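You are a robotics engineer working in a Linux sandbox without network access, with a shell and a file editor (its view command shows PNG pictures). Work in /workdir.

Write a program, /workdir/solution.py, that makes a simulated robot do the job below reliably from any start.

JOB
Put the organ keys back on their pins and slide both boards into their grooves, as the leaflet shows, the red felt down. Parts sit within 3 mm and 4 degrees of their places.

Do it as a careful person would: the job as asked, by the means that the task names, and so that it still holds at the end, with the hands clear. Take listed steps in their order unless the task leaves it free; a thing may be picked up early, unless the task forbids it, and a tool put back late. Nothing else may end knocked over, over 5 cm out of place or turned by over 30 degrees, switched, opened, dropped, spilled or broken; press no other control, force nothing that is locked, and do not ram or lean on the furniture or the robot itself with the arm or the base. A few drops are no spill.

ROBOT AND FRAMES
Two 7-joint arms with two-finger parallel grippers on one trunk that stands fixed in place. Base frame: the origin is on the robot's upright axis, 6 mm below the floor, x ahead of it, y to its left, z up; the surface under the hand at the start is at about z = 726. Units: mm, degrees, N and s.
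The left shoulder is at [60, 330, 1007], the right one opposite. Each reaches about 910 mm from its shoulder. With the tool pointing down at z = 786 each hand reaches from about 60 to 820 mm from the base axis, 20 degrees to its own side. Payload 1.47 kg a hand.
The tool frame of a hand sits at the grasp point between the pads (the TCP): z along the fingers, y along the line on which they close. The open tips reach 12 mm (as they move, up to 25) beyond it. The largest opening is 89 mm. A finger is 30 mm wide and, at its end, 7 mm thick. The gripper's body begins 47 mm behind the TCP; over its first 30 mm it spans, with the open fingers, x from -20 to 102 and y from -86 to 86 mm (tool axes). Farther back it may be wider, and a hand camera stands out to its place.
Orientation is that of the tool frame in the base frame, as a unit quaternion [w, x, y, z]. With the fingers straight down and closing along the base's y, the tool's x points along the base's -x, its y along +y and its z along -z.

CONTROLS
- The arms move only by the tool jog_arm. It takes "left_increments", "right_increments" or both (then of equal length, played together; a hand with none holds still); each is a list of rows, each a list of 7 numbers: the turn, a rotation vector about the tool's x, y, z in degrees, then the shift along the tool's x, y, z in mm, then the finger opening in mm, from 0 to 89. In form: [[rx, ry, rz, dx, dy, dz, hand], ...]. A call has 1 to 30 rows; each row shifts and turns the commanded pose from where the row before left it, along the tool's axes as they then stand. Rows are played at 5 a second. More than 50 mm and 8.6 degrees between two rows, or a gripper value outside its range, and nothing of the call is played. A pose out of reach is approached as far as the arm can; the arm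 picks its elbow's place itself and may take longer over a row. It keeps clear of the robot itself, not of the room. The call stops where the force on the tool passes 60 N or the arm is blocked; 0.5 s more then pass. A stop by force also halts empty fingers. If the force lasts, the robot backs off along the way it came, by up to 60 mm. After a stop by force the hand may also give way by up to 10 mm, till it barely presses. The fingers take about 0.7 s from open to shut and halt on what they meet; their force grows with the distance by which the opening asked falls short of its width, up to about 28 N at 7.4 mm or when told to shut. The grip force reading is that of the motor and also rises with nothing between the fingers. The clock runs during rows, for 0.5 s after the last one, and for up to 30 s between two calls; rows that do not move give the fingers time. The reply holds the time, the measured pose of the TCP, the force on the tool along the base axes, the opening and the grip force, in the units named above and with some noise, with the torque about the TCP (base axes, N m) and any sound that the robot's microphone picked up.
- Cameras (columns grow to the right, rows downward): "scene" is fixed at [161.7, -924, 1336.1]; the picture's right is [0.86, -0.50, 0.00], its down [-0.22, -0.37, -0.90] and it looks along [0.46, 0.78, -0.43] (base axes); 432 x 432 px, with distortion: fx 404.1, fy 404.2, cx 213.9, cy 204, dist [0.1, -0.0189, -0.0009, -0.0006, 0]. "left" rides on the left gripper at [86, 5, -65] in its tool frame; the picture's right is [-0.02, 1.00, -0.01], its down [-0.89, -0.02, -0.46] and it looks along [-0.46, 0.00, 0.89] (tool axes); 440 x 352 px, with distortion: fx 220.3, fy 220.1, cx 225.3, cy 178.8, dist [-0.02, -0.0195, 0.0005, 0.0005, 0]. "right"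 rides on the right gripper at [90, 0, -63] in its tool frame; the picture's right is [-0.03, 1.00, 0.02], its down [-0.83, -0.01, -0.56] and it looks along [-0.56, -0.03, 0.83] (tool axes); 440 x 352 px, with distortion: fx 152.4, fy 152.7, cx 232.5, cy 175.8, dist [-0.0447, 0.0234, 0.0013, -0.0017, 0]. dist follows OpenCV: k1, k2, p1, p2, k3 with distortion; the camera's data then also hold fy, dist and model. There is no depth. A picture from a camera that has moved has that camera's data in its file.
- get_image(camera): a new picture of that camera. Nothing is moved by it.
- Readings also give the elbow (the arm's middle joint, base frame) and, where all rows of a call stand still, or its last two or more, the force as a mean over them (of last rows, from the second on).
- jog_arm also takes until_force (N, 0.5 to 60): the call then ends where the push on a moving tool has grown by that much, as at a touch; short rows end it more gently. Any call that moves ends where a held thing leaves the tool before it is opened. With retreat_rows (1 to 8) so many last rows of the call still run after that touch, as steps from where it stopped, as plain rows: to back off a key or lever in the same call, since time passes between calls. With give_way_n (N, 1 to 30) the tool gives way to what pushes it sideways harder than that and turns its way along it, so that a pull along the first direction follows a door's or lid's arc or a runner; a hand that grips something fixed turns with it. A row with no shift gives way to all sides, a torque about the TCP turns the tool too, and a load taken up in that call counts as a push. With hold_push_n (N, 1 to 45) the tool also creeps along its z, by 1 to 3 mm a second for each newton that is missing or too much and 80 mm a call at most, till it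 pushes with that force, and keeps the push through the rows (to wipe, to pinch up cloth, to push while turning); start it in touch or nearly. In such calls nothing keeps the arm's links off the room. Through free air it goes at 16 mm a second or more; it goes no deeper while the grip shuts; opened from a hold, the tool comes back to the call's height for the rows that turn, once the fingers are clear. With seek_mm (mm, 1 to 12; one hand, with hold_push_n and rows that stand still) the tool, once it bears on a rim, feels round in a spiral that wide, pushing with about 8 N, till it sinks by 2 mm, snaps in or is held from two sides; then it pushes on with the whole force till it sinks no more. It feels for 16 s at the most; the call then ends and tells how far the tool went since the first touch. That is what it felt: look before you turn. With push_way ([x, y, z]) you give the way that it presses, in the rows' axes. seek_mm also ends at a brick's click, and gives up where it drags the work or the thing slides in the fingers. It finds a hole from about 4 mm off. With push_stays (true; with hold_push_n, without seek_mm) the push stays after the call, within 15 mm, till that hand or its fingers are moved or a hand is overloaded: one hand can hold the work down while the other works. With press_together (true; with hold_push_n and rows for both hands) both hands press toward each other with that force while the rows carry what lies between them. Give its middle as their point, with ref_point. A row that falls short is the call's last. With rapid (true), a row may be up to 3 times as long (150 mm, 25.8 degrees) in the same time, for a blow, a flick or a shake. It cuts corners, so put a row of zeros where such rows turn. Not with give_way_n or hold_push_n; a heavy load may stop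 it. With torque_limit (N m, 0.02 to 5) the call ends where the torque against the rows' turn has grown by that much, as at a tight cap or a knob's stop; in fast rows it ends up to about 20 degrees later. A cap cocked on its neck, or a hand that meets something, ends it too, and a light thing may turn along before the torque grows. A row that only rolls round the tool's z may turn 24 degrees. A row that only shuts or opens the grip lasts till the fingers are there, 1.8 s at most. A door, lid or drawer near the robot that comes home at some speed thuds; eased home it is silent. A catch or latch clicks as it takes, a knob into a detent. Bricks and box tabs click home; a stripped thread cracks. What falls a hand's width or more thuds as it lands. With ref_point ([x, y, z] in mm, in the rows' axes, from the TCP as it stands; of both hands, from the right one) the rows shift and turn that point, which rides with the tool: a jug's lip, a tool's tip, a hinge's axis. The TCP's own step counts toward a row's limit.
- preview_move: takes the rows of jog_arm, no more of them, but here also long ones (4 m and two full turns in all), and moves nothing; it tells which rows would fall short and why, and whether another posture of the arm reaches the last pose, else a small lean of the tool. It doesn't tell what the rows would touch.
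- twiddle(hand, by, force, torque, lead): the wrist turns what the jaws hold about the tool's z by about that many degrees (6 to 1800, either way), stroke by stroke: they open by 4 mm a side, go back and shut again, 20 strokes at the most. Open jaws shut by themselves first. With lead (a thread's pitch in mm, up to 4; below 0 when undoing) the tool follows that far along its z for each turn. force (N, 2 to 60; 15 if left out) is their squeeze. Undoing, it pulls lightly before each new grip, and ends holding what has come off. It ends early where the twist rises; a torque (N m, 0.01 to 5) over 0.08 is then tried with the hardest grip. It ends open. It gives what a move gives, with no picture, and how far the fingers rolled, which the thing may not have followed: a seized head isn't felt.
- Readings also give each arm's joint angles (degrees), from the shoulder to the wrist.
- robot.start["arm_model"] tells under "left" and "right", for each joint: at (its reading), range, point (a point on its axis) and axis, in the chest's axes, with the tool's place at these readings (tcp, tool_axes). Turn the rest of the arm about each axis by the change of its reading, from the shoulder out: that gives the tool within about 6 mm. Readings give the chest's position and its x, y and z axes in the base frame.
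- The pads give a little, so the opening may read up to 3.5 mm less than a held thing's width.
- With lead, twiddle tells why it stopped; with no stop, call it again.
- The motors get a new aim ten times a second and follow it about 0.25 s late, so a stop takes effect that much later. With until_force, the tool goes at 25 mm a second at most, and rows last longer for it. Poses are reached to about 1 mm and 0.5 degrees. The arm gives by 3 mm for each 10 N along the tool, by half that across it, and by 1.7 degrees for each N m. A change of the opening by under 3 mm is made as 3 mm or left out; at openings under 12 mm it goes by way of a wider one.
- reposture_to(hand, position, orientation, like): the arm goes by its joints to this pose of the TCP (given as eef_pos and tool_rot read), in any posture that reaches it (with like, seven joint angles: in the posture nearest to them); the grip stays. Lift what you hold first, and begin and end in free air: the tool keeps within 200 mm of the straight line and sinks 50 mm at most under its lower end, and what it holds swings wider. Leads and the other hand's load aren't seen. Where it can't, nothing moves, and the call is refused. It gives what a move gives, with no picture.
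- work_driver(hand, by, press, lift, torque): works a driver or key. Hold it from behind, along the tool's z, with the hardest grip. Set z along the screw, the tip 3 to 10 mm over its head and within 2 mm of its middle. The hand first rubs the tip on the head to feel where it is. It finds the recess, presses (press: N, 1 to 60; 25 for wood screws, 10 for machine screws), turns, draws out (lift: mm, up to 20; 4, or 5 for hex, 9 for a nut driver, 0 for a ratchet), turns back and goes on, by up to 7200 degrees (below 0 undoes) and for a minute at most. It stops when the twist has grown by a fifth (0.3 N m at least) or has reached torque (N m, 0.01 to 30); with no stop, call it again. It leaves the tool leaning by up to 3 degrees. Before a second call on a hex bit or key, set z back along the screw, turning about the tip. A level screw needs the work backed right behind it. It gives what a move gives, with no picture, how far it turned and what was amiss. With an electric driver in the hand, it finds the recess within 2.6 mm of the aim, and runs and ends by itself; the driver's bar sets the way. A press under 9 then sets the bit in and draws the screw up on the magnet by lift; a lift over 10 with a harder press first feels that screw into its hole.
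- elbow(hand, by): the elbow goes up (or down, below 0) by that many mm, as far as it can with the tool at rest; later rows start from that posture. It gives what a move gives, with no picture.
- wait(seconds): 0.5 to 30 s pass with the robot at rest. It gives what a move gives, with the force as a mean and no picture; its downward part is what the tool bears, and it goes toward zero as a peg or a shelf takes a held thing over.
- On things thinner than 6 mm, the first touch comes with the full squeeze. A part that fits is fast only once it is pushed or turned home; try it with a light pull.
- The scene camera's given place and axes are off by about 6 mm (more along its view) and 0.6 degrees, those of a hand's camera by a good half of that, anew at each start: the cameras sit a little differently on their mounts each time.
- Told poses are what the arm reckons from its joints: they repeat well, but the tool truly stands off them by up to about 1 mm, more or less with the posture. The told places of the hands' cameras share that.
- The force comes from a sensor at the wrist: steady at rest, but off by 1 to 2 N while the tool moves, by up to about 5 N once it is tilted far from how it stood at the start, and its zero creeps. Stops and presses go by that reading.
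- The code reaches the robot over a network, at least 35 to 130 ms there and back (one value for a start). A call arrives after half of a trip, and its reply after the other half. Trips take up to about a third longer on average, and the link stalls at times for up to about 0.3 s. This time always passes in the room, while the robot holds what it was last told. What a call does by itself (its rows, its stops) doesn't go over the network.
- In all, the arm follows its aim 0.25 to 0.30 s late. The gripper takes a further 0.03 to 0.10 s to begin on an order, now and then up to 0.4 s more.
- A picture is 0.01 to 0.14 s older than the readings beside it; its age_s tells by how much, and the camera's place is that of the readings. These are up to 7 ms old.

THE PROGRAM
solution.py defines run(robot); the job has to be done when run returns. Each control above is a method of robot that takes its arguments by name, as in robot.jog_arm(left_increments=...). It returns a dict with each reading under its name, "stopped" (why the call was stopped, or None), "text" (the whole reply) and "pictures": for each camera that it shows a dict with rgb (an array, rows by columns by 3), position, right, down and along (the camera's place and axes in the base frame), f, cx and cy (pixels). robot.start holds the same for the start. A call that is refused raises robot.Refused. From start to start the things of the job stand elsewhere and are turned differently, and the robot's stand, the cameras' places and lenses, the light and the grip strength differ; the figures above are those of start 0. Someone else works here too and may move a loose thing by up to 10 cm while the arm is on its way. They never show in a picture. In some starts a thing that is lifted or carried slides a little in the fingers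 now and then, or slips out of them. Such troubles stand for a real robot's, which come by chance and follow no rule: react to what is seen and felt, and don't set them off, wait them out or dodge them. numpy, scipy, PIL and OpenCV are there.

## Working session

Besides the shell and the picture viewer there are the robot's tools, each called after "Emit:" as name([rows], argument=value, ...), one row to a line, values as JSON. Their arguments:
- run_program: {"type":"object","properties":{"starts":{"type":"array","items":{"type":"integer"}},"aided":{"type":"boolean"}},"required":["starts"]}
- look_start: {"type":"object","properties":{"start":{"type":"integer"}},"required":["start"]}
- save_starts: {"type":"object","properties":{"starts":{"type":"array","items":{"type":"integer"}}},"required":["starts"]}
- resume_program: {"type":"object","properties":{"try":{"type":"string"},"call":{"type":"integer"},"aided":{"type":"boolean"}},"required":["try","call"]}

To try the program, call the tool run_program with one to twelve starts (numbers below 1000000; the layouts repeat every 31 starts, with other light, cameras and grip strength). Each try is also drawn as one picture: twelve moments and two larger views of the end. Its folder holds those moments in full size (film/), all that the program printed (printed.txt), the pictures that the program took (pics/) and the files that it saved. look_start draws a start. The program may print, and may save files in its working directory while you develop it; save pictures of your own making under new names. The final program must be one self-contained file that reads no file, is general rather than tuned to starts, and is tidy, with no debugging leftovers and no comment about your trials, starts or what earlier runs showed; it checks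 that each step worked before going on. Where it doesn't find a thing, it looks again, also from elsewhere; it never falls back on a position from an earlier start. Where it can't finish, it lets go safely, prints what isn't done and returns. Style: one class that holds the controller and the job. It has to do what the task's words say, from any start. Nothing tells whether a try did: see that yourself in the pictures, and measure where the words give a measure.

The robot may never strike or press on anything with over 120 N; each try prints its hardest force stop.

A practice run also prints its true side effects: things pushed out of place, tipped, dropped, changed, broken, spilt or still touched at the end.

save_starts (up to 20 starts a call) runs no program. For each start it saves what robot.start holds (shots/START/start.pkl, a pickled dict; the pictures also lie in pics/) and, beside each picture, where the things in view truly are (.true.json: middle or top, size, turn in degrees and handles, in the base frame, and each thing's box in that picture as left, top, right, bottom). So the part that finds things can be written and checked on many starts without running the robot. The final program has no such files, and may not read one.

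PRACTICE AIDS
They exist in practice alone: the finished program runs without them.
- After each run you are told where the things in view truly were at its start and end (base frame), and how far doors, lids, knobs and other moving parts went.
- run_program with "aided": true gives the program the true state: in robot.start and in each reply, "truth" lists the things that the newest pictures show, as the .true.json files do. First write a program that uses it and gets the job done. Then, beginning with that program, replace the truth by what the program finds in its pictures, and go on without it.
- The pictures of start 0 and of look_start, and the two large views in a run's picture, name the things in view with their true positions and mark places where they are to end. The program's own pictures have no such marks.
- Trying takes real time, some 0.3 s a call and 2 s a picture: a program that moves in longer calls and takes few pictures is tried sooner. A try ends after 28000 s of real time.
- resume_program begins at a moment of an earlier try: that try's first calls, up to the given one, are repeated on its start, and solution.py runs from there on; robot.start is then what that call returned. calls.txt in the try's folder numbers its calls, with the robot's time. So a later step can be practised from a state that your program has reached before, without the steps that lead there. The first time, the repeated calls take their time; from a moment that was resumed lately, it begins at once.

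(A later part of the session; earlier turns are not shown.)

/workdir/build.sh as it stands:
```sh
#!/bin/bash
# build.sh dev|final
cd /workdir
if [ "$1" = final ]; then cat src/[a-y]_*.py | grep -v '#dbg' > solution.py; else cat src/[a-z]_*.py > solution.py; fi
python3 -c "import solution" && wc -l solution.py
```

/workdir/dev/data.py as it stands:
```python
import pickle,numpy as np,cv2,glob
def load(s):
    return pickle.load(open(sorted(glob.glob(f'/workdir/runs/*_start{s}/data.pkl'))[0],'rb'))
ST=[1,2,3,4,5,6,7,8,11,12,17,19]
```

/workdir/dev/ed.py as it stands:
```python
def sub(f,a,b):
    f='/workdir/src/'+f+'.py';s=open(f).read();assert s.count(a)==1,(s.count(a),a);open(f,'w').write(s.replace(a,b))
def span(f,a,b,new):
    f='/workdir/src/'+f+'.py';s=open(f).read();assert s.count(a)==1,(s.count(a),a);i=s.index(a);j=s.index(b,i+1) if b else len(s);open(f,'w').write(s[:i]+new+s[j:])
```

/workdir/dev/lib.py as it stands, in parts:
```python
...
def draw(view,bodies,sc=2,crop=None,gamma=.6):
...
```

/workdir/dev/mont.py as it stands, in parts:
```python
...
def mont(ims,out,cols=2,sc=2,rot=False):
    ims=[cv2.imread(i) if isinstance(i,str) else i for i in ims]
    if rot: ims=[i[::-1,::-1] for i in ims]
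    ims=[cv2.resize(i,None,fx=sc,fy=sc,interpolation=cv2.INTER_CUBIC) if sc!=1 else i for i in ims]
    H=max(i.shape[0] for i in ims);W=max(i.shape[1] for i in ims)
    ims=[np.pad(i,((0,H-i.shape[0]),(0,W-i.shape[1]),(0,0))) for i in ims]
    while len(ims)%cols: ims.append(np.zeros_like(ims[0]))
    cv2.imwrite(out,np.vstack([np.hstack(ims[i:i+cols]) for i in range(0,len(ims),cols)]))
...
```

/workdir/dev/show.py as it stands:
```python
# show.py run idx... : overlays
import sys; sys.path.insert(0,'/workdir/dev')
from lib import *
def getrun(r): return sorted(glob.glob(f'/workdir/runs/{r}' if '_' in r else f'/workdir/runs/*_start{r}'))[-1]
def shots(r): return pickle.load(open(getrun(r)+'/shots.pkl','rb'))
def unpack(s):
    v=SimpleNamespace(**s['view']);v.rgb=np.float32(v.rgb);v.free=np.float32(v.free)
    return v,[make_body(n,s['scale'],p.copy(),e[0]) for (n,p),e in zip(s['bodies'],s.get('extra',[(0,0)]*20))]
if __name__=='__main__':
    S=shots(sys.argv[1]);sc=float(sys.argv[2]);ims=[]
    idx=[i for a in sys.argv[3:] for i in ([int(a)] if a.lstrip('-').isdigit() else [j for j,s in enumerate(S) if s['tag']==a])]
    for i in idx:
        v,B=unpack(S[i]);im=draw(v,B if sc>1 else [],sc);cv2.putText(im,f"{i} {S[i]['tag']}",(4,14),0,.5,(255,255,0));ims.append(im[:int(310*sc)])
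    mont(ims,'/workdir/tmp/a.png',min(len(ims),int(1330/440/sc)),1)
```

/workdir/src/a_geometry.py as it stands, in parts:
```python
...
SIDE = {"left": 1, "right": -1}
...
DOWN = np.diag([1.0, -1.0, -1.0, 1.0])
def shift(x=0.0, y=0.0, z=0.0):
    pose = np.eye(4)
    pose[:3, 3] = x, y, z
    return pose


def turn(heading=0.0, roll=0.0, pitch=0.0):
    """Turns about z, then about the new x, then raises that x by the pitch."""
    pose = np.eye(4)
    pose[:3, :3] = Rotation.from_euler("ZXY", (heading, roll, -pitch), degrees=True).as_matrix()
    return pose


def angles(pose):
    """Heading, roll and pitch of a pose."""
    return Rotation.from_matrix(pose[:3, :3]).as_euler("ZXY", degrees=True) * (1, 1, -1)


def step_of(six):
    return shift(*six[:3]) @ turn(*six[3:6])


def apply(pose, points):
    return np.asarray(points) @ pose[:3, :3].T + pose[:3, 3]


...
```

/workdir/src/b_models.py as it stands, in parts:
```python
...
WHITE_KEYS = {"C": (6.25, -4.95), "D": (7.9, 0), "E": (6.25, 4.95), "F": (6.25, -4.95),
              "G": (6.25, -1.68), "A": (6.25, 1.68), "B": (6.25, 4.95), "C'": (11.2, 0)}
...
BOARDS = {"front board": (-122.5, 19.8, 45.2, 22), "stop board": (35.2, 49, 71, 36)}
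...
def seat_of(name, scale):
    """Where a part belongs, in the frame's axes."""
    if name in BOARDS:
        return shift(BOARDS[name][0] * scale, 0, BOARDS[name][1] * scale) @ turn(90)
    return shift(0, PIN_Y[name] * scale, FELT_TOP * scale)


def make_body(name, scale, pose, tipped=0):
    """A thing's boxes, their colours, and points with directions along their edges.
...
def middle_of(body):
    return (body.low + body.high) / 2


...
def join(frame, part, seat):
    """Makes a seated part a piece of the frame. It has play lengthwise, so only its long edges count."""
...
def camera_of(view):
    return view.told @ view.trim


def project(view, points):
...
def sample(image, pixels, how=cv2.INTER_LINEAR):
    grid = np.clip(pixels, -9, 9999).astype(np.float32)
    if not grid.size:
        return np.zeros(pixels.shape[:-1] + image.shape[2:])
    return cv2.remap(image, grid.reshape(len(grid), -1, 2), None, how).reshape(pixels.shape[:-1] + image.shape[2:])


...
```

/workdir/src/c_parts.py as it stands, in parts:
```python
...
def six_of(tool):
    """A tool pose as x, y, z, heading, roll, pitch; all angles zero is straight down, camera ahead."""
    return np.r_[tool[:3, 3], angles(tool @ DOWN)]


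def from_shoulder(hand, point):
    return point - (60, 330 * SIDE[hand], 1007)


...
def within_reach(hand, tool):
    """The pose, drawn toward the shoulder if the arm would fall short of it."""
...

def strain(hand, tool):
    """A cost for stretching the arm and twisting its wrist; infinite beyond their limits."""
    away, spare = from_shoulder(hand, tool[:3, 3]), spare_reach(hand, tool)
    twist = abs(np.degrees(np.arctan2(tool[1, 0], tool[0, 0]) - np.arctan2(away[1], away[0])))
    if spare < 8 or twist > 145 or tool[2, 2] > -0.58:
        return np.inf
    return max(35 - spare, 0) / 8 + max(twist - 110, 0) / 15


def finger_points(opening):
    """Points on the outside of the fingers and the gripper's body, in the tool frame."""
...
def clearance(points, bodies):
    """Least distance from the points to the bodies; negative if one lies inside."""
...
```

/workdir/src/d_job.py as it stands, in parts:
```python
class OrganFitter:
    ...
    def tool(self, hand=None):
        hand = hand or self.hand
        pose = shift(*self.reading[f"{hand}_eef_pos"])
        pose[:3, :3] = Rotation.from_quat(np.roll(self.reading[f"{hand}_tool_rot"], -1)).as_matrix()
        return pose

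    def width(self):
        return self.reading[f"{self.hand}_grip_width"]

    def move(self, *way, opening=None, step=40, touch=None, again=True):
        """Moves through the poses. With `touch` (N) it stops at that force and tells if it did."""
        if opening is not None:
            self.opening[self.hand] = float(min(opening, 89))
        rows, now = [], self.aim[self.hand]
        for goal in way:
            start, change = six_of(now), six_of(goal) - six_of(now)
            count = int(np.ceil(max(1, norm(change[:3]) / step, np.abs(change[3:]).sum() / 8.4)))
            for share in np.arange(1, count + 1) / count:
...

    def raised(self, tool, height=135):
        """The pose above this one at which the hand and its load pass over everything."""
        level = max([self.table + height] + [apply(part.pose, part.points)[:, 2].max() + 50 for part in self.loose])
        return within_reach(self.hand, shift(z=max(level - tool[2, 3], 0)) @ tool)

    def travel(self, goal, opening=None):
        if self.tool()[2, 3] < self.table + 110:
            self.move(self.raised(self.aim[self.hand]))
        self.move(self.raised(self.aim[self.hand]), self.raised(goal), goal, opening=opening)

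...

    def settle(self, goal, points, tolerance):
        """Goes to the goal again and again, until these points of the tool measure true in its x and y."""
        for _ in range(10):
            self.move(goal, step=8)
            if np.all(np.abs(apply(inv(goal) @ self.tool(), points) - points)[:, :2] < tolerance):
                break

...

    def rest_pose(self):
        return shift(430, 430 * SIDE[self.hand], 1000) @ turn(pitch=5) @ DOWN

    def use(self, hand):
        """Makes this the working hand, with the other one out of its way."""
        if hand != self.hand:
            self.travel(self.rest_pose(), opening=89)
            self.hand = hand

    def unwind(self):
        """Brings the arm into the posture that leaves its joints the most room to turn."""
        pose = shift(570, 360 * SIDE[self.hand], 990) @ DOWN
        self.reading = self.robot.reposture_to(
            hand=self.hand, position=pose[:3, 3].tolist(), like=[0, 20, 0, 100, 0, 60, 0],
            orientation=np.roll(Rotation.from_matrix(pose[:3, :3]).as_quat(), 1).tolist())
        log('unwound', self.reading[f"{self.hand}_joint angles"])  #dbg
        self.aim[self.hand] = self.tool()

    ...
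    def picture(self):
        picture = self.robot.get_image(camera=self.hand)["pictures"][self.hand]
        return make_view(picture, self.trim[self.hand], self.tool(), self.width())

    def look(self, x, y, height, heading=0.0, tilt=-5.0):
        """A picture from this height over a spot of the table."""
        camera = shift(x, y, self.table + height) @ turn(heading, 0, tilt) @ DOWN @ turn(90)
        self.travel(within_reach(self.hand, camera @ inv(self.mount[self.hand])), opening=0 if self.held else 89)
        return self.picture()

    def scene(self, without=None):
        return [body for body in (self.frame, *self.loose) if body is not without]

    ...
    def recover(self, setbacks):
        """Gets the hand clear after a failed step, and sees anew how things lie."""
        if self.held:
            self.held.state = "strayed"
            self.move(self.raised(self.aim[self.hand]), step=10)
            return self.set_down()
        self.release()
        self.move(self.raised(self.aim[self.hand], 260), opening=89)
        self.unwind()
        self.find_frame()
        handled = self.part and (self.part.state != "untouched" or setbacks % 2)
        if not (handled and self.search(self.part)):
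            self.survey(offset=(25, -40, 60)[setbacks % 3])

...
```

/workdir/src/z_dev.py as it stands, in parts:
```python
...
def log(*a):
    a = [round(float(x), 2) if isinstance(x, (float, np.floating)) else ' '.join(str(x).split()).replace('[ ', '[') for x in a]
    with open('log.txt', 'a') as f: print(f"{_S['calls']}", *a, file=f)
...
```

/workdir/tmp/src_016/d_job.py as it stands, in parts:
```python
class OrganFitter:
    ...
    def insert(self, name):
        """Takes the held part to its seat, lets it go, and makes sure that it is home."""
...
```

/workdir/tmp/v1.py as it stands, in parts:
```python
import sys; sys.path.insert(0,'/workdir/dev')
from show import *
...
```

```bash
cd /workdir && ./M 023_start14 425 452; echo; ./M 023_start13 400 424; echo; ./M 023_start10 772 794; echo; ./M 023_start10 48 60
```

```text
425 mv r [264 -3 851 5 0 30 ] err [0 0 0 0 0 0] w 88 F[0 0 0] q [158 -80 -75 150 -98 105 121]
426 guess 13 D 0.75 0 [380.29 -96.52 735.15] [75.34 0.84 -0.44]
426 guess 1 D 0.74 0 [380.29 -96.53 735.15] [75.34 0.82 -0.44]
426 guess 9 D 0.37 90 [380.67 -96.29 735.33] [75.12 1.95 -1.16]
426 plan D right benched 0 -> seat cost 0.9 room 3.5 [-9. 7.5 0. 0. 0. ] 19.81
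427 mv r [377 -111 806 75 0 0] err [0 0 0 0 0 0] w 39 F[0 0 0] q [130 -97 -80 137 -86 102 12]
428 pick fit 0.66 [0.12 0.41 -0.04] [-0.13 -0. 0.02]
429 mv r [376 -111 793 75 0 0] err [0 0 0 0 0 0 ] w 19 F[0 0 0] q [129 -96 -82 138 -87 99 12]
430 mv r [376 -111 793 75 0 0] err [0 0 0 0 0 0] w 19 F[0 0 0] q [129 -96 -82 138 -87 99 12]
431 mv r [376 -111 760 75 0 0] err [0 0 0 0 0 0] w 19 F[0 0 0] q [129 -97 -88 138 -92 97 12]
432 mv r [376 -111 760 75 0 0] err [0 0 0 0 0 0] w 14 F[0 0 0] q [129 -97 -87 138 -92 97 12]
432 grip 14.8 14.81 [-8.57 -0. 33.57 -0. 0. -0.02]
433 mv r [376 -110 780 75 0 0] err [0 0 0 0 0 0] w 14 F[0 0 0] q [129 -96 -84 138 -89 98 12]
434 mv r [606 -38 842 0 0 -1] err [0 0 0 0 0 0] w 14 F[0 0 0] q [162 -85 -82 79 -85 99 62]
435 held fit 0.64 0.64 [0.03 0.05 -0.11] [0.08 -0.01 0.25]
435 frame fit 0.4 [0.56 0.88] 0.13
436 mv r [606 -37 825 0 0 -1] err [0 0 0 0 0 0] w 14 F[0 0 0] q [161 -87 -83 80 -86 97 62]
437 held fit 0.66 0.66 [0.11 -0.04 -0.03] [-0.01 -0. 0.08]
437 frame fit 0.4 [0.15 0.03] 0.05
438 mv r [607 -37 819 0 0 -1] err [0 0 0 0 0 0] w 14 F[0 0 0] q [162 -87 -83 80 -86 97 62]
439 mv r [607 -37 807 0 0 -1] err [0 0 0 0 0 0] w 14 F[0 0 0] q [161 -88 -84 80 -87 96 62]
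439 insert D at [-0.36 0.57 20.01] [-0.34 0.22 -1.61]
440 mv r [607 -37 808 0 0 -1] err [0 0 0 0 0 0] w 18 F[0 0 0] q [161 -88 -84 80 -87 96 62]
441 mv r [607 -37 843 0 0 -1] err [0 0 0 0 0 0] w 18 F[0 0 0] q [162 -85 -82 79 -84 98 62]
442 mv r [590 -112 846 6 0 25] err [0 0 0 0 0 0] w 88 F[0 0 0] q [133 -86 -84 119 -107 83 68]
443 seating D 0.58 [-2.69 3.66]
443 frame fit 0.46 [-0.53 -0.41] 0.02
444 mv r [695 -37 853 90 0 0 ] err [-5 -3 8 -3 0 1] w 0 F[0 1 0] q [175 -79 -90 51 -80 95 -39]
444 WOUND UP
445 mv r [430 -430 1000 0 0 5] err [259 387 -125 86 0 -3] w 0 F[0 0 0] q [175 -78 -90 51 -80 96 -39]
445 TROUBLE D the arm fell short of its aim
446 mv r [689 -42 874 43 0 3] err [0 0 0 43 0 -1] w 4 F[0 0 0] q [175 -78 -90 51 -80 96 -39]
447 mv r [688 -42 909 64 0 2] err [0 -1 -26 21 0 0] w 4 F[0 0 0] q [174 -76 -92 52 -77 94 -38]
448 mv r [688 -42 909 64 0 2] err [0 -1 -17 17 0 0] w 4 F[0 0 0] q [175 -75 -92 50 -76 95 -35]
448 TROUBLE D the arm fell short of its aim
449 mv r [689 -44 892 73 0 1] err [0 0 0 8 0 0] w 10 F[0 0 0] q [175 -75 -92 50 -76 95 -35]
450 mv r [689 -44 927 78 0 1] err [-1 0 -27 4 0 0] w 10 F[0 0 0] q [175 -75 -92 50 -76 96 -35]
451 mv r [689 -44 927 78 0 1] err [-1 -1 -21 3 0 0] w 10 F[0 0 0] q [175 -74 -92 51 -76 96 -35]
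451 TROUBLE D the arm fell short of its aim
452 mv r [687 -45 905 80 0 1] err [0 0 0 1 0 0] w 14 F[0 0 0] q [175 -74 -92 51 -76 96 -35]

401 mv l [266 54 855 4 0 21] err [0 0 -1 0 0 0] w 88 F[0 0 0] q [109 -26 -48 156 -58 48 109]
402 guess 4 D# 0.58 0 [399.77 -29.97 732.65] [-75.17 -1.02 0.53]
402 guess 41 A# 0.29 0 [728.66 -79.14 768. ] [5.65 0.36 -3.85]
402 guess 27 D# 0.24 270 [392.07 -30.68 741.32] [-74.33 -17.99 -0.67]
402 plan A# left benched 0 -> seat cost 4.03 room 3.5 [-9. 21.07 0. 20. 0. ] 18.05
403 mv l [383 35 795 -75 -1 20] err [0 0 0 0 0 0] w 39 F[0 0 0] q [132 -49 -102 142 -73 31 10]
404 pick fit 0.61 [-0.21 0.09 -0.09] [0.01 0. -0.01]
405 mv l [384 31 782 -75 -1 20] err [0 0 0 0 0 0] w 17 F[0 0 0] q [135 -49 -105 141 -75 30 12]
406 mv l [384 31 782 -75 -1 20] err [0 0 0 0 0 0] w 17 F[0 0 0] q [135 -49 -105 141 -75 30 12]
407 mv l [386 20 753 -75 -1 20] err [0 0 -1 0 0 0] w 17 F[0 0 0] q [142 -52 -113 137 -82 28 17]
408 mv l [386 20 752 -75 -1 20] err [0 0 0 0 0 0] w 12 F[0 0 0] q [142 -52 -113 137 -82 28 17]
408 grip 12.7 13.05 [-17.84 -0. 35.05 -0. 0. 20.03]
409 mv l [386 20 772 -75 -1 20] err [0 0 0 0 0 0] w 12 F[0 0 -1] q [139 -50 -108 139 -78 29 14]
410 mv l [675 -84 844 5 0 18] err [-31 11 -3 -9 0 0] w 12 F[0 0 0] q [175 -84 -88 75 -102 85 67]
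410 WOUND UP
411 mv l [430 430 1000 0 0 5] err [214 -500 -142 -3 0 14] w 12 F[0 0 -1] q [175 -82 -87 74 -101 86 66]
411 TROUBLE A# the arm fell short of its aim
412 mv l [644 -70 857 -1 0 12 ] err [0 0 0 -1 0 7 ] w 12 F[0 0 -1] q [175 -82 -87 74 -101 86 66]
413 mv l [386 20 780 -75 0 20] err [5 2 -15 0 3 1 ] w 12 F[0 0 -1] q [130 -89 -96 139 -103 66 16]
414 mv l [386 20 780 -75 0 20] err [0 0 0 0 1 0] w 12 F[0 0 -1] q [130 -89 -93 140 -100 68 16]
415 mv l [386 19 744 -75 0 20] err [0 0 8 0 0 0 ] w 12 F[0 0 0] q [131 -90 -98 139 -104 65 16] TOUCH
416 mv l [387 19 752 -75 1 20] err [0 0 0 0 0 0] w 18 F[0 0 0] q [131 -90 -98 139 -104 65 17]
417 mv l [387 19 787 -75 1 20] err [0 0 0 0 0 0] w 18 F[0 0 -1] q [131 -88 -92 140 -98 67 17]
417 set down -1.42
418 mv l [386 19 853 -75 1 20] err [0 0 0 0 0 0] w 18 F[0 0 0] q [130 -86 -81 139 -88 73 16]
419 mv l [337 -36 855 4 0 21] err [0 0 0 0 0 0] w 88 F[0 0 0] q [159 -68 -82 131 -89 91 117]
421 mv l [267 -126 855 4 0 21] err [20 26 0 0 0 0] w 88 F[0 0 0] q [175 -56 -90 123 -80 82 123]
421 WOUND UP
422 mv l [430 430 1000 0 0 5] err [0 0 0 0 0 0] w 88 F[0 0 0] q [93 -94 -49 126 -70 120 43]
423 unwound [11.1, 7.2, -15.3, 104.9, 2.0, 68.0, -4.7]
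424 mv l [267 -126 855 4 0 21] err [-2 0 2 0 0 0] w 88 F[0 0 0] q [35 14 39 123 -42 47 107]

772 guess 6 B 0.68 0 [405.34 25.24 733.48] [-74.77 0.97 0.04]
772 guess 7 B 0.68 0 [405.36 25.24 733.49] [-74.77 1.09 0.05]
772 guess 36 B 0.36 0 [408.61 -22.24 732.15] [105.24 -0.13 0.82]
772 plan B left benched 0 -> seat cost 2.77 room 3.5 [-9. 7.5 0. 15. 0. ] 16.74
773 mv l [390 56 804 -74 0 15] err [0 0 0 0 0 0] w 40 F[0 0 0] q [143 -14 -109 147 -15 16 -28]
774 pick fit 0.71 [0.36 -0.1 0.18] [-0.05 -0. -0. ]
775 mv l [391 52 791 -74 0 15] err [0 0 0 0 0 0] w 17 F[0 0 0] q [151 -16 -118 147 -19 14 -25]
776 mv l [391 52 791 -74 0 15] err [0 0 0 0 0 0] w 17 F[0 0 0] q [151 -16 -118 146 -20 14 -25]
777 mv l [395 44 760 -74 1 15] err [0 0 0 0 0 0] w 17 F[0 0 0] q [165 -22 -134 144 -33 10 -15]
778 mv l [394 44 760 -74 1 15] err [0 0 0 0 0 0] w 11 F[0 0 0] q [165 -22 -134 144 -33 10 -15]
778 grip 11.5 11.74 [-15.53 -0. 35.14 -0. 0. 15.04]
779 mv l [394 44 780 -74 1 15] err [0 0 0 0 0 0] w 11 F[0 0 0] q [157 -20 -124 144 -28 13 -18]
780 mv l [693 -36 843 0 0 13] err [-17 4 2 -4 0 0] w 11 F[0 0 0] q [175 -79 -93 66 -91 83 58]
780 WOUND UP
781 mv l [430 430 1000 0 0 5] err [247 -460 -143 -3 0 8] w 11 F[0 0 0] q [175 -79 -92 65 -90 84 57]
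781 TROUBLE B the arm fell short of its aim
782 mv l [677 -30 860 -1 0 9] err [-1 0 0 -1 0 4] w 11 F[0 0 0] q [175 -78 -92 65 -90 84 58]
783 mv l [394 44 786 -75 0 15] err [3 3 -10 0 1 0] w 11 F[0 0 0] q [129 -86 -93 139 -95 70 13]
784 mv l [394 44 786 -75 0 15] err [0 0 0 0 1 0] w 11 F[0 0 0] q [130 -86 -91 138 -93 71 14]
785 mv l [393 44 750 -75 0 15] err [0 0 9 0 0 0] w 11 F[0 0 0] q [130 -87 -95 138 -97 70 14] TOUCH
786 mv l [394 44 760 -75 0 15] err [0 0 0 0 0 0] w 16 F[0 0 0] q [130 -87 -95 138 -97 70 14]
787 mv l [394 44 795 -75 0 15] err [0 0 0 0 0 0] w 16 F[0 0 0] q [129 -85 -89 138 -91 72 14]
787 set down 0.12
788 mv l [394 44 860 -75 1 15] err [0 0 0 0 0 0] w 16 F[0 0 0] q [129 -83 -79 137 -82 77 13]
789 mv l [344 27 856 2 2 23] err [0 0 0 0 0 0] w 88 F[0 0 0] q [145 -64 -78 141 -86 87 112]
791 mv l [274 -62 856 2 2 23] err [0 0 0 0 0 0] w 88 F[0 0 0] q [170 -60 -84 130 -82 89 123]
791 WOUND UP
792 mv l [430 430 1000 0 0 5] err [0 0 0 0 0 0] w 88 F[0 0 0] q [98 -99 -45 125 -73 127 45]
793 unwound [12.8, 7.2, -17.1, 104.9, 2.2, 68.1, -5.0]
794 mv l [274 -62 856 2 2 23] err [-1 0 0 0 0 0 ] w 88 F[0 0 0] q [23 4 46 135 -39 43 101]

48 mv l [576 236 896 2 2 23] err [0 0 1 0 0 0] w 88 F[0 0 0] q [-85 -33 96 130 49 30 -19]
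50 mv l [726 236 876 2 2 23] err [0 0 0 0 0 0] w 88 F[0 0 0] q [-123 -49 120 95 53 40 -19]
52 mv l [726 426 876 2 2 23] err [0 0 0 0 0 0] w 88 F[0 0 0] q [-142 -47 122 95 59 42 -41]
54 mv l [576 426 896 2 2 23] err [0 0 0 0 0 0] w 88 F[0 0 0] q [-111 -23 100 130 51 29 -46]
55 found F 0.67 [650.52 216.07 731.06] [-175. 0. -0.01]
55 found D 0.67 [652.45 315.42 730.42] [-173.38 -0. -0.01]
55 found G# 0.45 [774.11 389. 730.63] [-81.99 0. 0.02]
55 found D# 0.48 [881.36 -288.44 730.93] [96.33 -0.01 -0. ]
55 found F# 0.46 [794.63 -220.62 729.46] [-171.57 0. 0.03]
55 found C' 0.64 [750.04 -390.75 731.06] [-173.81 0.01 0. ]
55 found E 0.65 [636.18 368.71 730.22] [-172.72 0.01 0.02]
55 found C 0.63 [620.44 408.56 730.38] [10.2 0. -0.01]
55 found B 0.62 [744.43 -339.42 731.01] [-173.84 -0. -0.02]
55 found A# 0.51 [784.05 -259.02 730.27] [-173.77 0. 0. ]
55 found G 0.6 [624.5 453.26 730.82] [11.52 0.01 -0.04]
55 found A 0.62 [639.44 266.32 730.28] [7.54 0.01 0.01]
55 found C# 0.43 [756.05 -145.37 730.52] [-171.93 -0.01 0. ]
55 found stop board 0.39 [719.87 -182.44 729.77] [9.1 0.01 0. ]
55 found front board 0.69 [747.99 -305.74 730.27] [1.79 -0.01 -0. ]
55 plan C# left untouched 0 -> seat cost 5.46 room 3.5 [-9. 19.71 0. 5. 0. ] 16.74
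56 mv l [772 403 808 -81 0 5] err [0 0 0 0 0 0] w 40 F[0 0 0] q [-173 -71 138 38 44 79 -101]
56 WOUND UP
57 mv l [430 430 1000 0 0 5] err [0 0 0 0 0 0] w 40 F[0 0 0] q [-81 -40 52 132 35 74 -45]
58 unwound [7.7, 7.2, -11.8, 104.7, 1.6, 68.2, -4.5]
59 mv l [772 403 808 -81 0 5] err [0 0 0 0 0 0] w 40 F[0 0 0] q [-8 65 1 40 3 73 -90]
60 pick fit 0.47 [0.06 -0.67 0.01] [0.25 -0. 0.01]
```

```bash
cd /workdir && cp -r src tmp/src_023 && cat > tmp/ed1.py <<'EOF'
import sys; sys.path.insert(0,'/workdir/dev')
from ed import *
span('d_job','    def move(self, *way','    def raised(self','''    def jog(self, *way, step=40, touch=None):
        """Sends the hand through the poses. Tells why it did not get to the last one, if so."""
        rows, now = [], self.aim[self.hand]
        for goal in way:
            change = six_of(goal) - six_of(now)
            for pose in between(now, goal, int(np.ceil(max(1, norm(change[:3]) / step, np.abs(change[3:]).sum() / 8.4))))[1:]:
                row, now = inv(now) @ pose, pose
                rows.append([*Rotation.from_matrix(row[:3, :3]).as_rotvec(degrees=True), *row[:3, 3]])
        rows += [[0] * 6] * (touch is None)
        rows = [[*map(float, row), self.opening[self.hand]] for row in rows]
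        guard = {"until_force": touch} if touch else {}
        for first in range(0, len(rows), 30):
            self.reading = self.robot.jog_arm(**{f"{self.hand}_increments": rows[first:first + 30]}, **guard)
            if self.reading["stopped"]:
                break
        error = six_of(self.tool()) - six_of(now)
        reason = self.reading["stopped"] or "the arm fell short of its aim" * bool(np.abs(error).max() > 10)
        log('  mv', self.hand[0], six_of(now), 'err', error, 'w', self.width(), 'F', self.reading[f"{self.hand}_ft_force"], self.reading[f"{self.hand}_moment"], 'q', np.int32(self.reading[f"{self.hand}_joint angles"]), reason or None)  #dbg
        # The commanded pose can't be read; it is taken to lie between the reckoned and the measured one.
        self.aim[self.hand] = tool_of(six_of(now) + (1 if reason else 0.55) * error)
        if self.held:
            self.held.pose = self.tool() @ self.grip
            if self.width() < 5:
                self.held.state, self.held = "strayed", None
                raise RuntimeError("the part slipped out of the fingers")
        return reason

    def move(self, *way, opening=None, step=40, touch=None):
        """Moves through the poses. With `touch` (N) it stops at that force and tells if it did."""
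        if opening is not None:
            self.opening[self.hand] = float(min(opening, 89))
        reason = self.jog(*way, step=step, touch=touch)
        if "left the tool" in reason:
            reason = self.jog(*way, step=step, touch=touch)
        if reason and not touch:
            raise RuntimeError(reason)
        return bool(self.reading["stopped"])

    def cross(self, way, step, limit):
        """Makes a long move. If a joint winds up beyond the limit, the arm comes anew from a better posture."""
        if self.jog(*way, step=step) or np.abs(self.reading[f"{self.hand}_joint angles"][:5:2]).max() > limit:
            log('WOUND UP')  #dbg
            self.withdraw()
            self.unwind()
            self.move(*arc(self.hand, self.aim[self.hand], self.raised(way[-1], 220)), way[-1], step=step)

''')
span('d_job','    def travel(self','    def settle(self','''    def travel(self, goal, opening=89):
        if self.tool()[2, 3] < self.table + 110:
            self.move(self.raised(self.aim[self.hand]))
        self.opening[self.hand] = 0.0 if self.held else float(opening)
        self.cross([*arc(self.hand, self.raised(self.aim[self.hand]), self.raised(goal)), goal], step=40, limit=120)

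    def carry(self, goal):
        """Takes the held part to the goal gently, and no higher than it must to clear the things between."""
        outline = np.r_[apply(self.grip, self.held.points[::3]), finger_points(self.width())]
        for height in range(26, 120, 8):
            way = arc(self.hand, *(shift(z=max(self.table + height - apply(end, outline)[:, 2].min(), 0)) @ end
                                   for end in (self.aim[self.hand], goal)))
            if all(clearance(apply(pose, outline), self.scene()) > 11
                   for ends in zip(way, way[1:]) for pose in between(*ends, 8)):
                break
        self.cross([*way, goal], step=25, limit=168)

''')
span('d_job','    def rest_pose(self','    def unwind(self','''    def withdraw(self):
        """Takes the hand up and to its own side."""
        self.jog(self.raised(self.aim[self.hand], 200))
        self.move(shift(430, 430 * SIDE[self.hand], 1000) @ turn(pitch=5) @ DOWN)

    def use(self, hand):
        """Makes this the working hand, with the other one out of its way."""
        if hand != self.hand:
            self.withdraw()
            self.hand = hand

''')
sub('d_job',', opening=0 if self.held else 89)\n        return self.picture()',')\n        return self.picture()')
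sub('d_job','''        self.move(self.raised(self.aim[self.hand], 260), opening=89)
''','''        self.withdraw()
''')
sub('d_job','''        self.travel(self.rest_pose(), opening=89)
''','''        self.withdraw()
''')
sub('c_parts','''def from_shoulder(''','''def tool_of(six):
    return step_of(six) @ DOWN


def between(start, goal, steps):
    return [tool_of(six) for six in np.linspace(six_of(start), six_of(goal), steps + 1)]


def from_shoulder(''')
sub('c_parts','''def strain(''','''def arc(hand, start, goal):
    """A way between two poses that stays within reach."""
    return [within_reach(hand, pose) for pose in between(start, goal, 4)]


def strain(''')
EOF
python3 tmp/ed1.py; grep -n "rest_pose\|again=" src/*.py; grep -a -c "left the tool" runs/023_*/log.txt; grep -a "left the tool" runs/023_start10/log.txt | cut -c1-250 | head
```

```text
runs/023_start10/log.txt:7
runs/023_start11/log.txt:6
runs/023_start12/log.txt:3
runs/023_start13/log.txt:7
runs/023_start14/log.txt:2
runs/023_start15/log.txt:11
runs/023_start8/log.txt:1
runs/023_start9/log.txt:7
188 mv r [696.37 1.33 841.36 1.1 -0.01 8.3 ] err [-70.87 15.87 -12.66 -17.59 -0.11 0.52] w 0.0 F [-0.2, -0.2, -0.5] [0.04, -0.02, 0.01] q [0 55 53 78 -54 66 76] the held thing left the tool
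306 mv r [697.88 -24.41 841.18 0.95 -0. 3.5 ] err [-166.68 3.01 -14.18 40.06 0.29 0.64] w 0.0 F [0.8, 0.2, 0.0] [-0.03, 0.15, 0.02] q [81 39 -55 106 43 52 -35] the held thing left the tool
469 mv l [397.67 14.7 768.28 -105. 0. -0.01] err [-0.77 1.3 34.92 -0.53 0.16 -0.02] w 0.0 F [0.3, 0.4, -0.3] [-0.07, 0.05, -0.01] q [-25 39 72 126 -50 51 -27] the held thing left the tool
628 mv l [695.89 -11.67 843.27 1.13 -0. 8.4 ] err [0.21 -0.13 0.13 0.02 0.03 0.2 ] w 0.0 F [0.0, 0.1, -0.3] [-0.03, 0.0, 0.0] q [32 54 -6 57 0 60 30] the held thing left the tool
700 mv r [397.75 31.43 768.8 105. 0. 0.44] err [67.65 -69.73 44.2 -19.13 0.08 -0.36] w 0.0 F [0.1, 0.0, -0.4] [0.01, 0.04, 0.02] q [-27 45 71 117 -52 58 -15] the held thing left the tool
846 mv r [698.6 -54.22 842.2 1.05 0. 3.27] err [-0.3 0.72 1.1 0.21 -0.15 0.28] w 0.0 F [0.1, -0.4, 0.0] [0.08, 0.01, 0.01] q [2 58 41 60 -38 70 38] the held thing left the tool
883 mv r [592.4 21.64 845.37 90.96 -0. 0.01] err [52. -109.04 -1.17 -30.04 -0.25 -0.02] w 0.0 F [0.4, -0.6, 0.2] [0.1, 0.08, 0.01] q [8 40 19 82 -14 59 -30] the held thing left the tool
```

```bash
cd /workdir && cat > tmp/ed1.py <<'EOF'
import sys; sys.path.insert(0,'/workdir/dev')
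from ed import *
sub('d_job','''        return reason

''','''        return self.jog(*way, step=step, touch=touch) if "left the tool" in reason else reason

''')
sub('d_job','''        if "left the tool" in reason:
            reason = self.jog(*way, step=step, touch=touch)
''','')
sub('d_job','''        if self.jog(*way, step=step) or np.abs(''','''        reason = self.jog(*way, step=step)
        if self.reading["stopped"]:
            raise RuntimeError(reason)
        if reason or np.abs(''')
EOF
python3 tmp/ed1.py; ./build.sh dev; W=200 ./M 023_start8 56 175 | grep -v " mv " | grep -v found; ls runs/023_start8 runs/023_start8/film
```

```text
1280 solution.py
70 plan C# right untouched 0 -> seat cost 3.53 room 3.5 [-9. 20.21 0. 0. 0. ] 17.22
73 pick fit 0.63 [0.27 -0.55 0.09] [-0. -0.01 -0. ]
77 grip 12.0 12.22 [-9.19 -0. 32.51 -0. 0. 0.11]
80 DROPPED at row 11
80 TROUBLE C# the part slipped out of the fingers
84 unwound [5.8, 7.2, -9.6, 104.6, 1.2, 68.4, -4.3]
86 find frame 0.44 [637.79 -43.78] -2.3
88 frame fit 0.36 [-0.04 0.03] -0.06
98 guess 26 F# 0.45 90 [933.38 -163.84 784.22] [96.45 4.08 4.73]
98 guess 27 F# 0.38 180 [866.51 20.77 723.54] [-88.65 10.67 -0.08]
98 guess 42 C# 0.21 0 [675.28 1.6 755.03] [-2.72 -0.65 0.75]
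98 TROUBLE C# no such part was seen within reach
102 unwound [4.9, 6.9, -8.8, 105.0, 1.1, 67.9, -4.3]
104 find frame 0.45 [640.32 -44.32] -2.25
106 frame fit 0.35 [-0.08 -0.17] -0.02
127 plan C# right untouched 0 -> seat cost 3.53 room 3.5 [-9. 20.21 0. 0. 0. ] 17.22
130 pick fit 0.67 [0.49 0.39 0.08] [0.04 -0.01 0. ]
134 grip 12.0 12.22 [-8.93 -0. 32.9 -0. 0. -0.24]
137 held fit 0.67 0.67 [-0.36 0.1 0.2 ] [0.1 0. -0.11]
137 frame fit 0.32 [0.42 0.25] 0.04
139 held fit 0.65 0.59 [0.9 0.02 1.32] [-0.19 0.01 1.16]
139 frame fit 0.33 [0.07 -0.06] -0.06
150 insert C# at [-0.5 -0.69 29.87] [-0.21 -0.06 -1.69]
152 held fit 0.32 0.25 [11.48 0.21 -1.4 ] [-0.04 0. 0.93]
152 frame fit 0.3 [0.44 0.27] -0.15
155 insert C# at [0.42 0.36 25.34] [-0.11 0.15 -1.33]
159 seating C# 0.17 [3.6 3.17]
159 frame fit 0.35 [-0.79 -0.09] 0.05
161 find frame 0.31 [640.88 -41.42] -2.39
163 find frame 0.32 [640.32 -53.42] -2.39
165 find frame 0.33 [636.85 -65.23] -2.39
169 unwound [10.5, 7.1, -14.8, 104.9, 2.1, 68.0, -5.0]
171 find frame 0.32 [640.69 -44.42] -2.39
173 find frame 0.32 [637.32 -53.23] -2.39
175 find frame 0.34 [636.85 -65.23] -2.39
runs/023_start8:
calls.txt
film
film.png
log.txt
pics
printed.txt
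shots.pkl
solution.py

runs/023_start8/film:
00_0s.png
01_20s.png
02_41s.png
03_69s.png
04_95s.png
05_117s.png
06_143s.png
07_182s.png
08_228s.png
09_300s.png
10_353s.png
11_409s.png
```

```bash
cd /workdir && cat dev/lib.py; cat > tmp/g.py <<'EOF'
import sys; sys.path.insert(0,'/workdir/dev')
from show import *
S=shots('023_start8')
for i,s in enumerate(S):
    if 84<=s['call']<=172: print(i,s['call'],s['tag'],end='; ')
s=[s for s in S if s['tag']=='search'][0]
print(); print(str(s['truth'])[:1800])
EOF
python3 tmp/g.py
```

```text
import sys,glob,time; sys.path.insert(0,'/workdir/dev')
from data import *; from mont import mont
for _f in sorted(glob.glob('/workdir/src/[a-y]_*.py')): exec(compile(open(_f).read(),_f,'exec'))
np.set_printoptions(precision=2,suppress=True,linewidth=200)
from lay import things
def draw(view,bodies,sc=2,crop=None,gamma=.6):
    im=cv2.resize((255*(np.clip(view.rgb[...,::-1],0,255)/255)**gamma).astype(np.uint8),None,fx=sc,fy=sc,interpolation=cv2.INTER_CUBIC)
    allp=[]
    for b in bodies:
        m=match_edges(view,b,[o for o in bodies if o is not b],2)
        uv=project(view,apply(b.pose,m.points)); ok=(norm(uv-m.pixels,axis=1)<.9)&(m.weights>0); allp.append(uv)
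        for p,o in zip((uv+.5)*sc-.5,ok):
            x,y=np.int32(np.round(p)); im[y:y+1+(sc>2),x:x+1+(sc>2)]=(0,255,0) if o else (255,80,0)
    return im
import pickle
def setup(s):
    cal=pickle.load(open('/workdir/tmp/cal.pkl','rb'));d=load(s)
    V=[make_view(p,cal[s,p['hand']][0],p['tool'],p['opening']) for p in d['views']]
    k=(cal[s,'left'][2]+cal[s,'right'][2])/2; F=cal[s,'left'][1].copy();F[2,3]=(F[2,3]+cal[s,'right'][1][2,3])/2
    return V,make_body('frame',k,F),k
def truthposes(s,k,T=None):
    import json
    if T is None:
        T=json.load(open(f'/workdir/shots/{s}/pics/000_scene.true.json'))['things']
    K=[t for t in T if 'organ' in t['name']]
    if len(K)!=13: return None
    out={}
    for n,t in zip(PIN_Y,K):
        out[n]=shift(*t['centre'][:2],t['foot_top_z'][0])@turn(t['yaw']+90)@shift(-k*(6.7 if n in WHITE_KEYS else 32.35),-k*WHITE_KEYS.get(n,(0,0))[1])
    return out
26 86 look; 27 88 look; 28 90 look; 29 92 look; 30 94 look; 31 96 look; 32 98 search; 33 104 look; 34 106 look; 35 108 look; 36 110 look; 37 112 look; 38 114 look; 39 116 look; 40 119 look; 41 121 look; 42 123 look; 43 125 look; 44 127 look; 45 130 pick; 46 137 aim; 47 139 aim; 48 152 aim; 49 159 look; 50 159 after; 51 161 look; 52 163 look; 53 165 look; 54 171 look; 
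[{'name': 'key frame', 'centre': [639.0, -96.0, 746.0], 'size': [221.0, 268.0, 72.0], 'yaw': -92.0, 'tilt': 0, 'foot_top_z': [710.0, 783.0]}, {'name': 'white organ key', 'centre': [659.0, 300.0, 725.0], 'size': [22.0, 235.0, 18.0], 'yaw': 85.0, 'tilt': 0, 'foot_top_z': [716.0, 734.0]}, {'name': 'black organ key', 'centre': [834.0, 239.0, 730.0], 'size': [12.0, 185.0, 28.0], 'yaw': -174.0, 'tilt': 0, 'foot_top_z': [716.0, 744.0]}, {'name': 'white organ key', 'centre': [647.0, 193.0, 725.0], 'size': [22.0, 235.0, 18.0], 'yaw': 83.0, 'tilt': 0, 'foot_top_z': [716.0, 734.0]}, {'name': 'black organ key', 'centre': [831.0, -356.0, 730.0], 'size': [12.0, 185.0, 28.0], 'yaw': -172.0, 'tilt': 0, 'foot_top_z': [716.0, 744.0]}, {'name': 'white organ key', 'centre': [690.0, -485.0, 725.0], 'size': [22.0, 235.0, 18.0], 'yaw': 89.0, 'tilt': 0, 'foot_top_z': [716.0, 734.0]}, {'name': 'white organ key', 'centre': [645.0, 92.0, 725.0], 'size': [22.0, 235.0, 18.0], 'yaw': 85.0, 'tilt': 0, 'foot_top_z': [716.0, 734.0]}, {'name': 'black organ key', 'centre': [677.0, -299.0, 730.0], 'size': [12.0, 185.0, 28.0], 'yaw': -83.0, 'tilt': 0, 'foot_top_z': [716.0, 744.0]}, {'name': 'white organ key', 'centre': [652.0, 357.0, 725.0], 'size': [22.0, 235.0, 18.0], 'yaw': 92.0, 'tilt': 0, 'foot_top_z': [716.0, 734.0]}, {'name': 'black organ key', 'centre': [667.0, -164.0, 763.0], 'size': [12.0, 185.0, 28.0], 'yaw': 126.0, 'tilt': 104, 'foot_top_z': [737.0, 788.0]}, {'name': 'white organ key', 'centre': [645.0, 145.0, 725.0], 'size': [22.0, 235.0, 18.0], 'yaw': 89.0, 'tilt': 0, 'foot_top_z': [716.0, 734.0]}, {'name': 'black organ key', 'centre': [714.0, -419.0, 730.0], 'size': [12.0, 185.0, 28.0], 'yaw': 104.0, 'tilt': 0, 'foot_top_z': [716.0, 744.0]}, {'name': 'white organ key', 'centre': [655.0, 250.
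```

```bash
cd /workdir && python3 dev/show.py 023_start8 1.5 26 27 28 31 47 50; grep -a -e calibrated -e trials -e "frame score" runs/023_start8/log.txt
```

```text
5 frame score 0.64
18 trials [0.38 0.38 0.23 0.25 0.21]
18 calibrated [0.54 0.6 0.63 0.06 0.07] 710.4 [695.44 -78.72 710.4 ] 0.98 [1.47 2.94 -3.15] [0.28 0.34 -0.2 ]
20 frame score 0.71
33 trials [0.58 0.4 0.38 0.35 0.34]
33 calibrated [0.62 0.55 0.58 0.5 0.59] 710.3 [639.47 -95.95 710.3 ] 0.98 [1.33 1.72 -2.64] [0.14 0.19 -0.21]
36 frame score 0.66
49 trials [0.57 0.41 0.39 0.37 0.35]
49 calibrated [0.6 0.58 0.57 0.53 0.53] 709.3 [637.63 -95.78 709.3 ] 0.98 [1.02 -2.78 -6.25] [-0.45 -0.29 -0.32]
```

View /workdir/tmp/a.png

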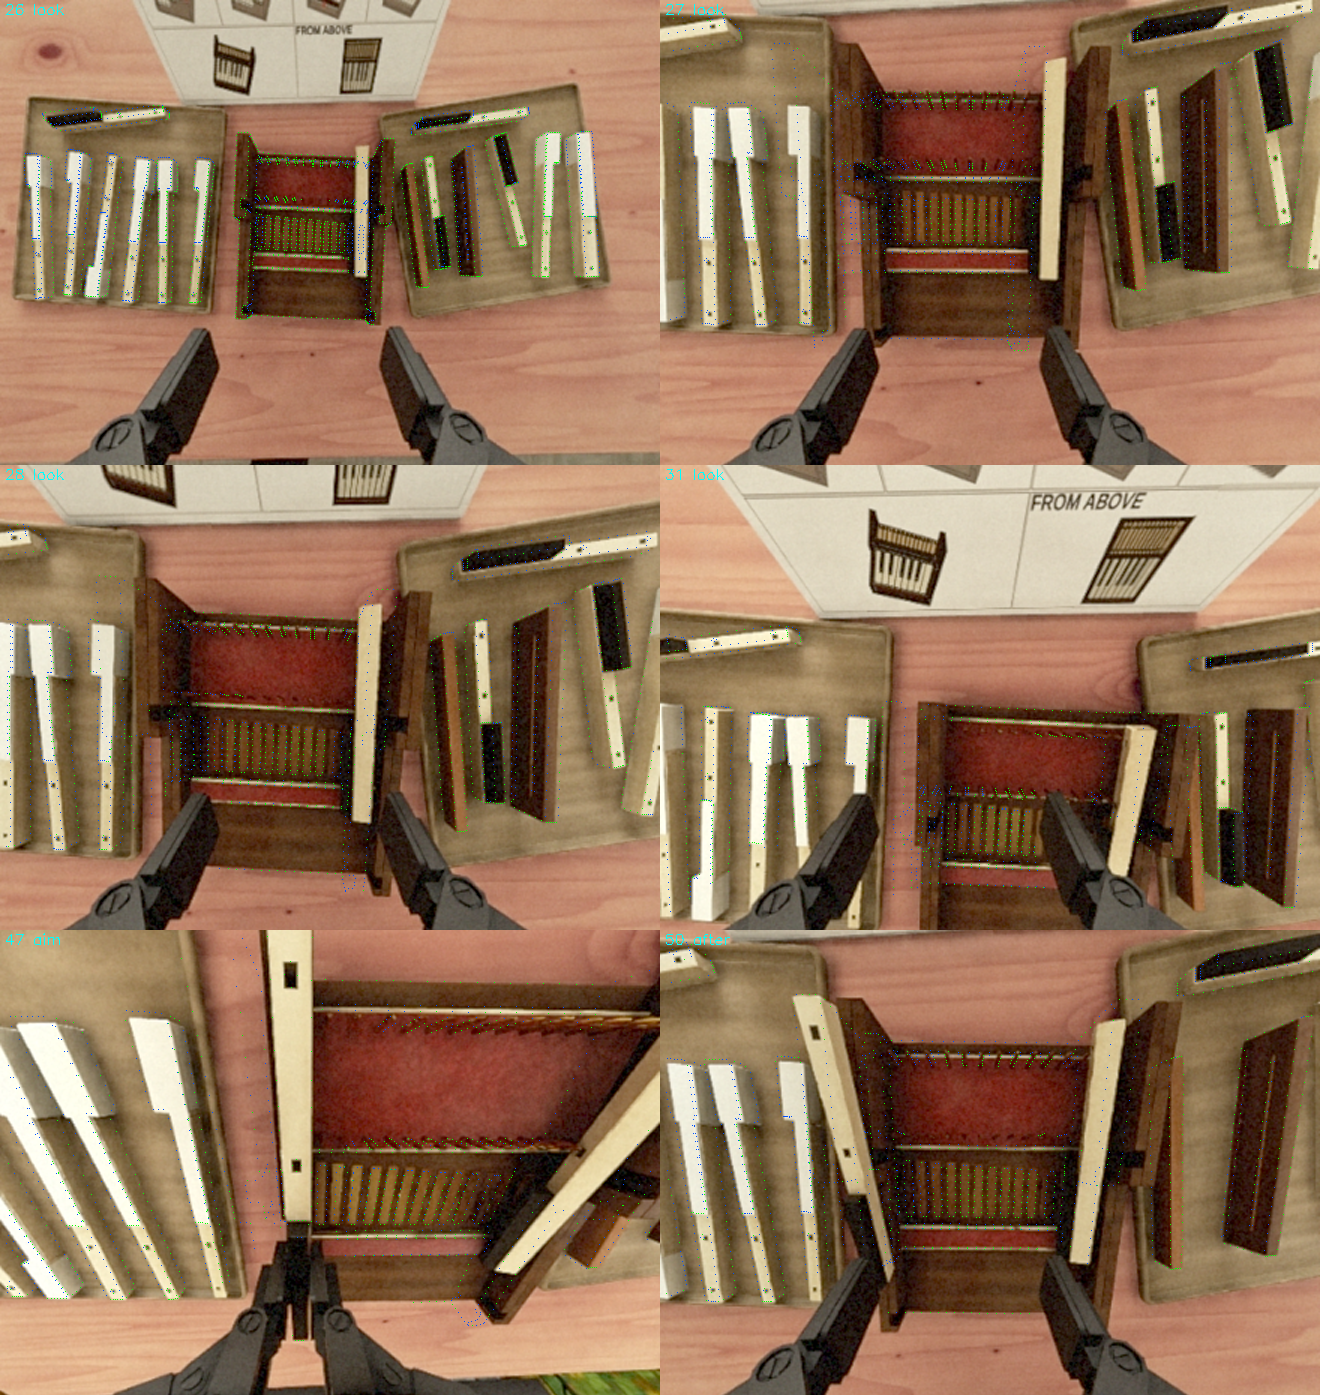

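```bash
cd /workdir && cat > dev/cases.py <<'EOF'
# search cases with truth
import sys; sys.path.insert(0,'/workdir/dev')
from show import *
def cases(pattern='023_*'):
    for d in sorted(glob.glob('/workdir/runs/'+pattern)):
        S=shots(os.path.basename(d))
        for i,s in enumerate(S):
            if s['tag']=='search': yield os.path.basename(d),s['call'],[x for x in S[:i+1] if x['tag'] in('look','search')][-5:]
def load_case(G):
    s=G[-1];V=[unpack(x)[0] for x in G];k=s['scale']
    K=[make_body(n,k,p.copy(),t) for n,p,t in s['known']]
    for n in s['fitted']: join(K[0],make_body(n,k,np.eye(4)),seat_of(n,k))
    name=s['lost'][0]
    kind=name if name in BOARDS else 'white organ key' if name in WHITE_KEYS else 'black organ key'
    mids=[apply(b.pose,middle_of(b)) for b in K[1:]]+[apply(K[0].pose@seat_of(n,k),middle_of(make_body(n,k,np.eye(4)))) for n in s['fitted']]
    T=[t for t in s['truth'] or [] if kind in t['name'] or ('board' in kind and 'board' in t['name'])]
    t=max(T,key=lambda t:min([norm(m-t['centre']) for m in mids]+[999])) if T else None
    return SimpleNamespace(V=V,K=K,k=k,name=name,table=s['table'],truth=t,found=s['found'],lost=s['lost'],fitted=s['fitted'],all=s['truth'])
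if __name__=='__main__':
    n=0
    for r,c,G in cases(sys.argv[1]):
        C=load_case(G);n+=1
        f=C.found and make_body(C.name,C.k,*C.found)
        e=norm(apply(f.pose,middle_of(f))-C.truth['centre']) if f else 999
        if e>3: print(r,c,C.name,'err',round(e,1),f and f.tipped,{k:v for k,v in C.truth.items() if k not in('name','size')},'table',round(C.table))
    print(n)
EOF
python3 dev/cases.py '023_*'
```

```text
Traceback (most recent call last):
  File "/workdir/dev/cases.py", line 21, in <module>
    for r,c,G in cases(sys.argv[1]):
                 ~~~~~^^^^^^^^^^^^^
  File "/workdir/dev/cases.py", line 6, in cases
    S=shots(os.path.basename(d))
            ^^
NameError: name 'os' is not defined. Did you forget to import 'os'?
```

```bash
cd /workdir && sed -i 's/^import sys; sys.path/import sys,os; sys.path/' dev/cases.py && python3 dev/cases.py '023_*'; nproc
```

```text
023_start11 83 C# err 269.3 90 {'centre': [682.0, -93.0, 740.0], 'yaw': -96.0, 'tilt': 30, 'foot_top_z': [719.0, 760.0]} table 720
023_start11 109 C# err 210.8 0 {'centre': [682.0, -93.0, 740.0], 'yaw': -96.0, 'tilt': 27, 'foot_top_z': [719.0, 760.0]} table 720
023_start11 136 C# err 212.3 0 {'centre': [682.0, -93.0, 740.0], 'yaw': -96.0, 'tilt': 27, 'foot_top_z': [719.0, 760.0]} table 720
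023_start12 470 C err 459.0 90 {'centre': [480.0, 52.0, 741.0], 'yaw': -84.0, 'tilt': 10, 'foot_top_z': [711.0, 772.0]} table 711
023_start12 494 C err 458.4 270 {'centre': [480.0, 52.0, 741.0], 'yaw': -84.0, 'tilt': 10, 'foot_top_z': [711.0, 772.0]} table 711
023_start12 517 C err 430.0 90 {'centre': [480.0, 52.0, 741.0], 'yaw': -84.0, 'tilt': 10, 'foot_top_z': [711.0, 772.0]} table 711
023_start12 540 C err 412.7 90 {'centre': [480.0, 52.0, 741.0], 'yaw': -84.0, 'tilt': 10, 'foot_top_z': [711.0, 772.0]} table 711
023_start12 563 C err 466.5 270 {'centre': [480.0, 52.0, 741.0], 'yaw': -84.0, 'tilt': 10, 'foot_top_z': [711.0, 772.0]} table 711
023_start12 586 C err 429.1 90 {'centre': [480.0, 52.0, 741.0], 'yaw': -84.0, 'tilt': 10, 'foot_top_z': [711.0, 772.0]} table 711
023_start12 611 C err 466.4 270 {'centre': [480.0, 52.0, 741.0], 'yaw': -84.0, 'tilt': 10, 'foot_top_z': [711.0, 772.0]} table 711
023_start15 379 G# err 171.7 180 {'centre': [538.0, 110.0, 739.0], 'yaw': 66.0, 'tilt': 90, 'foot_top_z': [733.0, 746.0]} table 720
023_start15 399 G# err 8.9 180 {'centre': [538.0, 110.0, 739.0], 'yaw': 66.0, 'tilt': 90, 'foot_top_z': [733.0, 746.0]} table 720
023_start8 98 F# err 267.2 90 {'centre': [667.0, -164.0, 763.0], 'yaw': 126.0, 'tilt': 104, 'foot_top_z': [737.0, 788.0]} table 710
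023_start9 690 A# err 365.0 180 {'centre': [540.0, -105.0, 756.0], 'yaw': 45.0, 'tilt': 99, 'foot_top_z': [718.0, 794.0]} table 720
023_start9 714 A# err 163.3 0 {'centre': [540.0, -105.0, 756.0], 'yaw': 45.0, 'tilt': 99, 'foot_top_z': [718.0, 794.0]} table 720
023_start9 744 A# err 999 None {'centre': [540.0, -105.0, 756.0], 'yaw': 45.0, 'tilt': 99, 'foot_top_z': [718.0, 794.0]} table 720
120
2
```

```bash
cd /workdir && cat > tmp/g.py <<'EOF'
import sys; sys.path.insert(0,'/workdir/dev')
from cases import *
want={('023_start11',83),('023_start12',470),('023_start15',379),('023_start9',690)}
ims=[]
for r,c,G in cases():
    if (r,c) in want:
        C=load_case(G);t=np.array(C.truth['centre'])
        f=make_body(C.name,C.k,*C.found)
        print(r,c,'last',apply(C.lost[1],middle_of(f)),'found',apply(f.pose,middle_of(f)),angles(f.pose),'frame',C.K[0].pose[:2,3],[x['centre'] for x in C.all if 'frame' in x['name']])
        V=sorted(C.V,key=lambda v:-sample(v.free,project(v,t[None]))[0]/norm(camera_of(v)[:3,3]-t))[:3]
        for v in V:
            im=draw(v,[],1);cv2.circle(im,tuple(np.int32(project(v,t))),4,(255,0,255));cv2.circle(im,tuple(np.int32(project(v,apply(f.pose,middle_of(f))))),4,(0,255,0));ims.append(im[:310])
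mont(ims,'tmp/a.png',3,1)
EOF
python3 tmp/g.py
```

```text
023_start11 83 last [680.12 -19.33 811.71] found [ 852.38 -301.09  726.97] [-84.55  14.17  -0.42] frame [639.29  43.84] [[640.0, 43.0, 756.0]]
023_start12 470 last [634.27  59.31 796.43] found [ 781.65 -293.59  725.09] [-89.2    4.82  -0.22] frame [628.74  52.05] [[628.0, 50.0, 750.0]]
023_start15 379 last [507.14  41.07 796.77] found [582.29 275.61 748.62] [-0.56  7.21  1.77] frame [643.3  -52.76] [[643.0, -53.0, 759.0]]
023_start9 690 last [675.93 -94.87 792.66] found [ 692.6  -436.46  747.45] [ 10.36 -14.52   4.98] frame [658.51 -55.73] [[659.0, -55.0, 759.0]]
```

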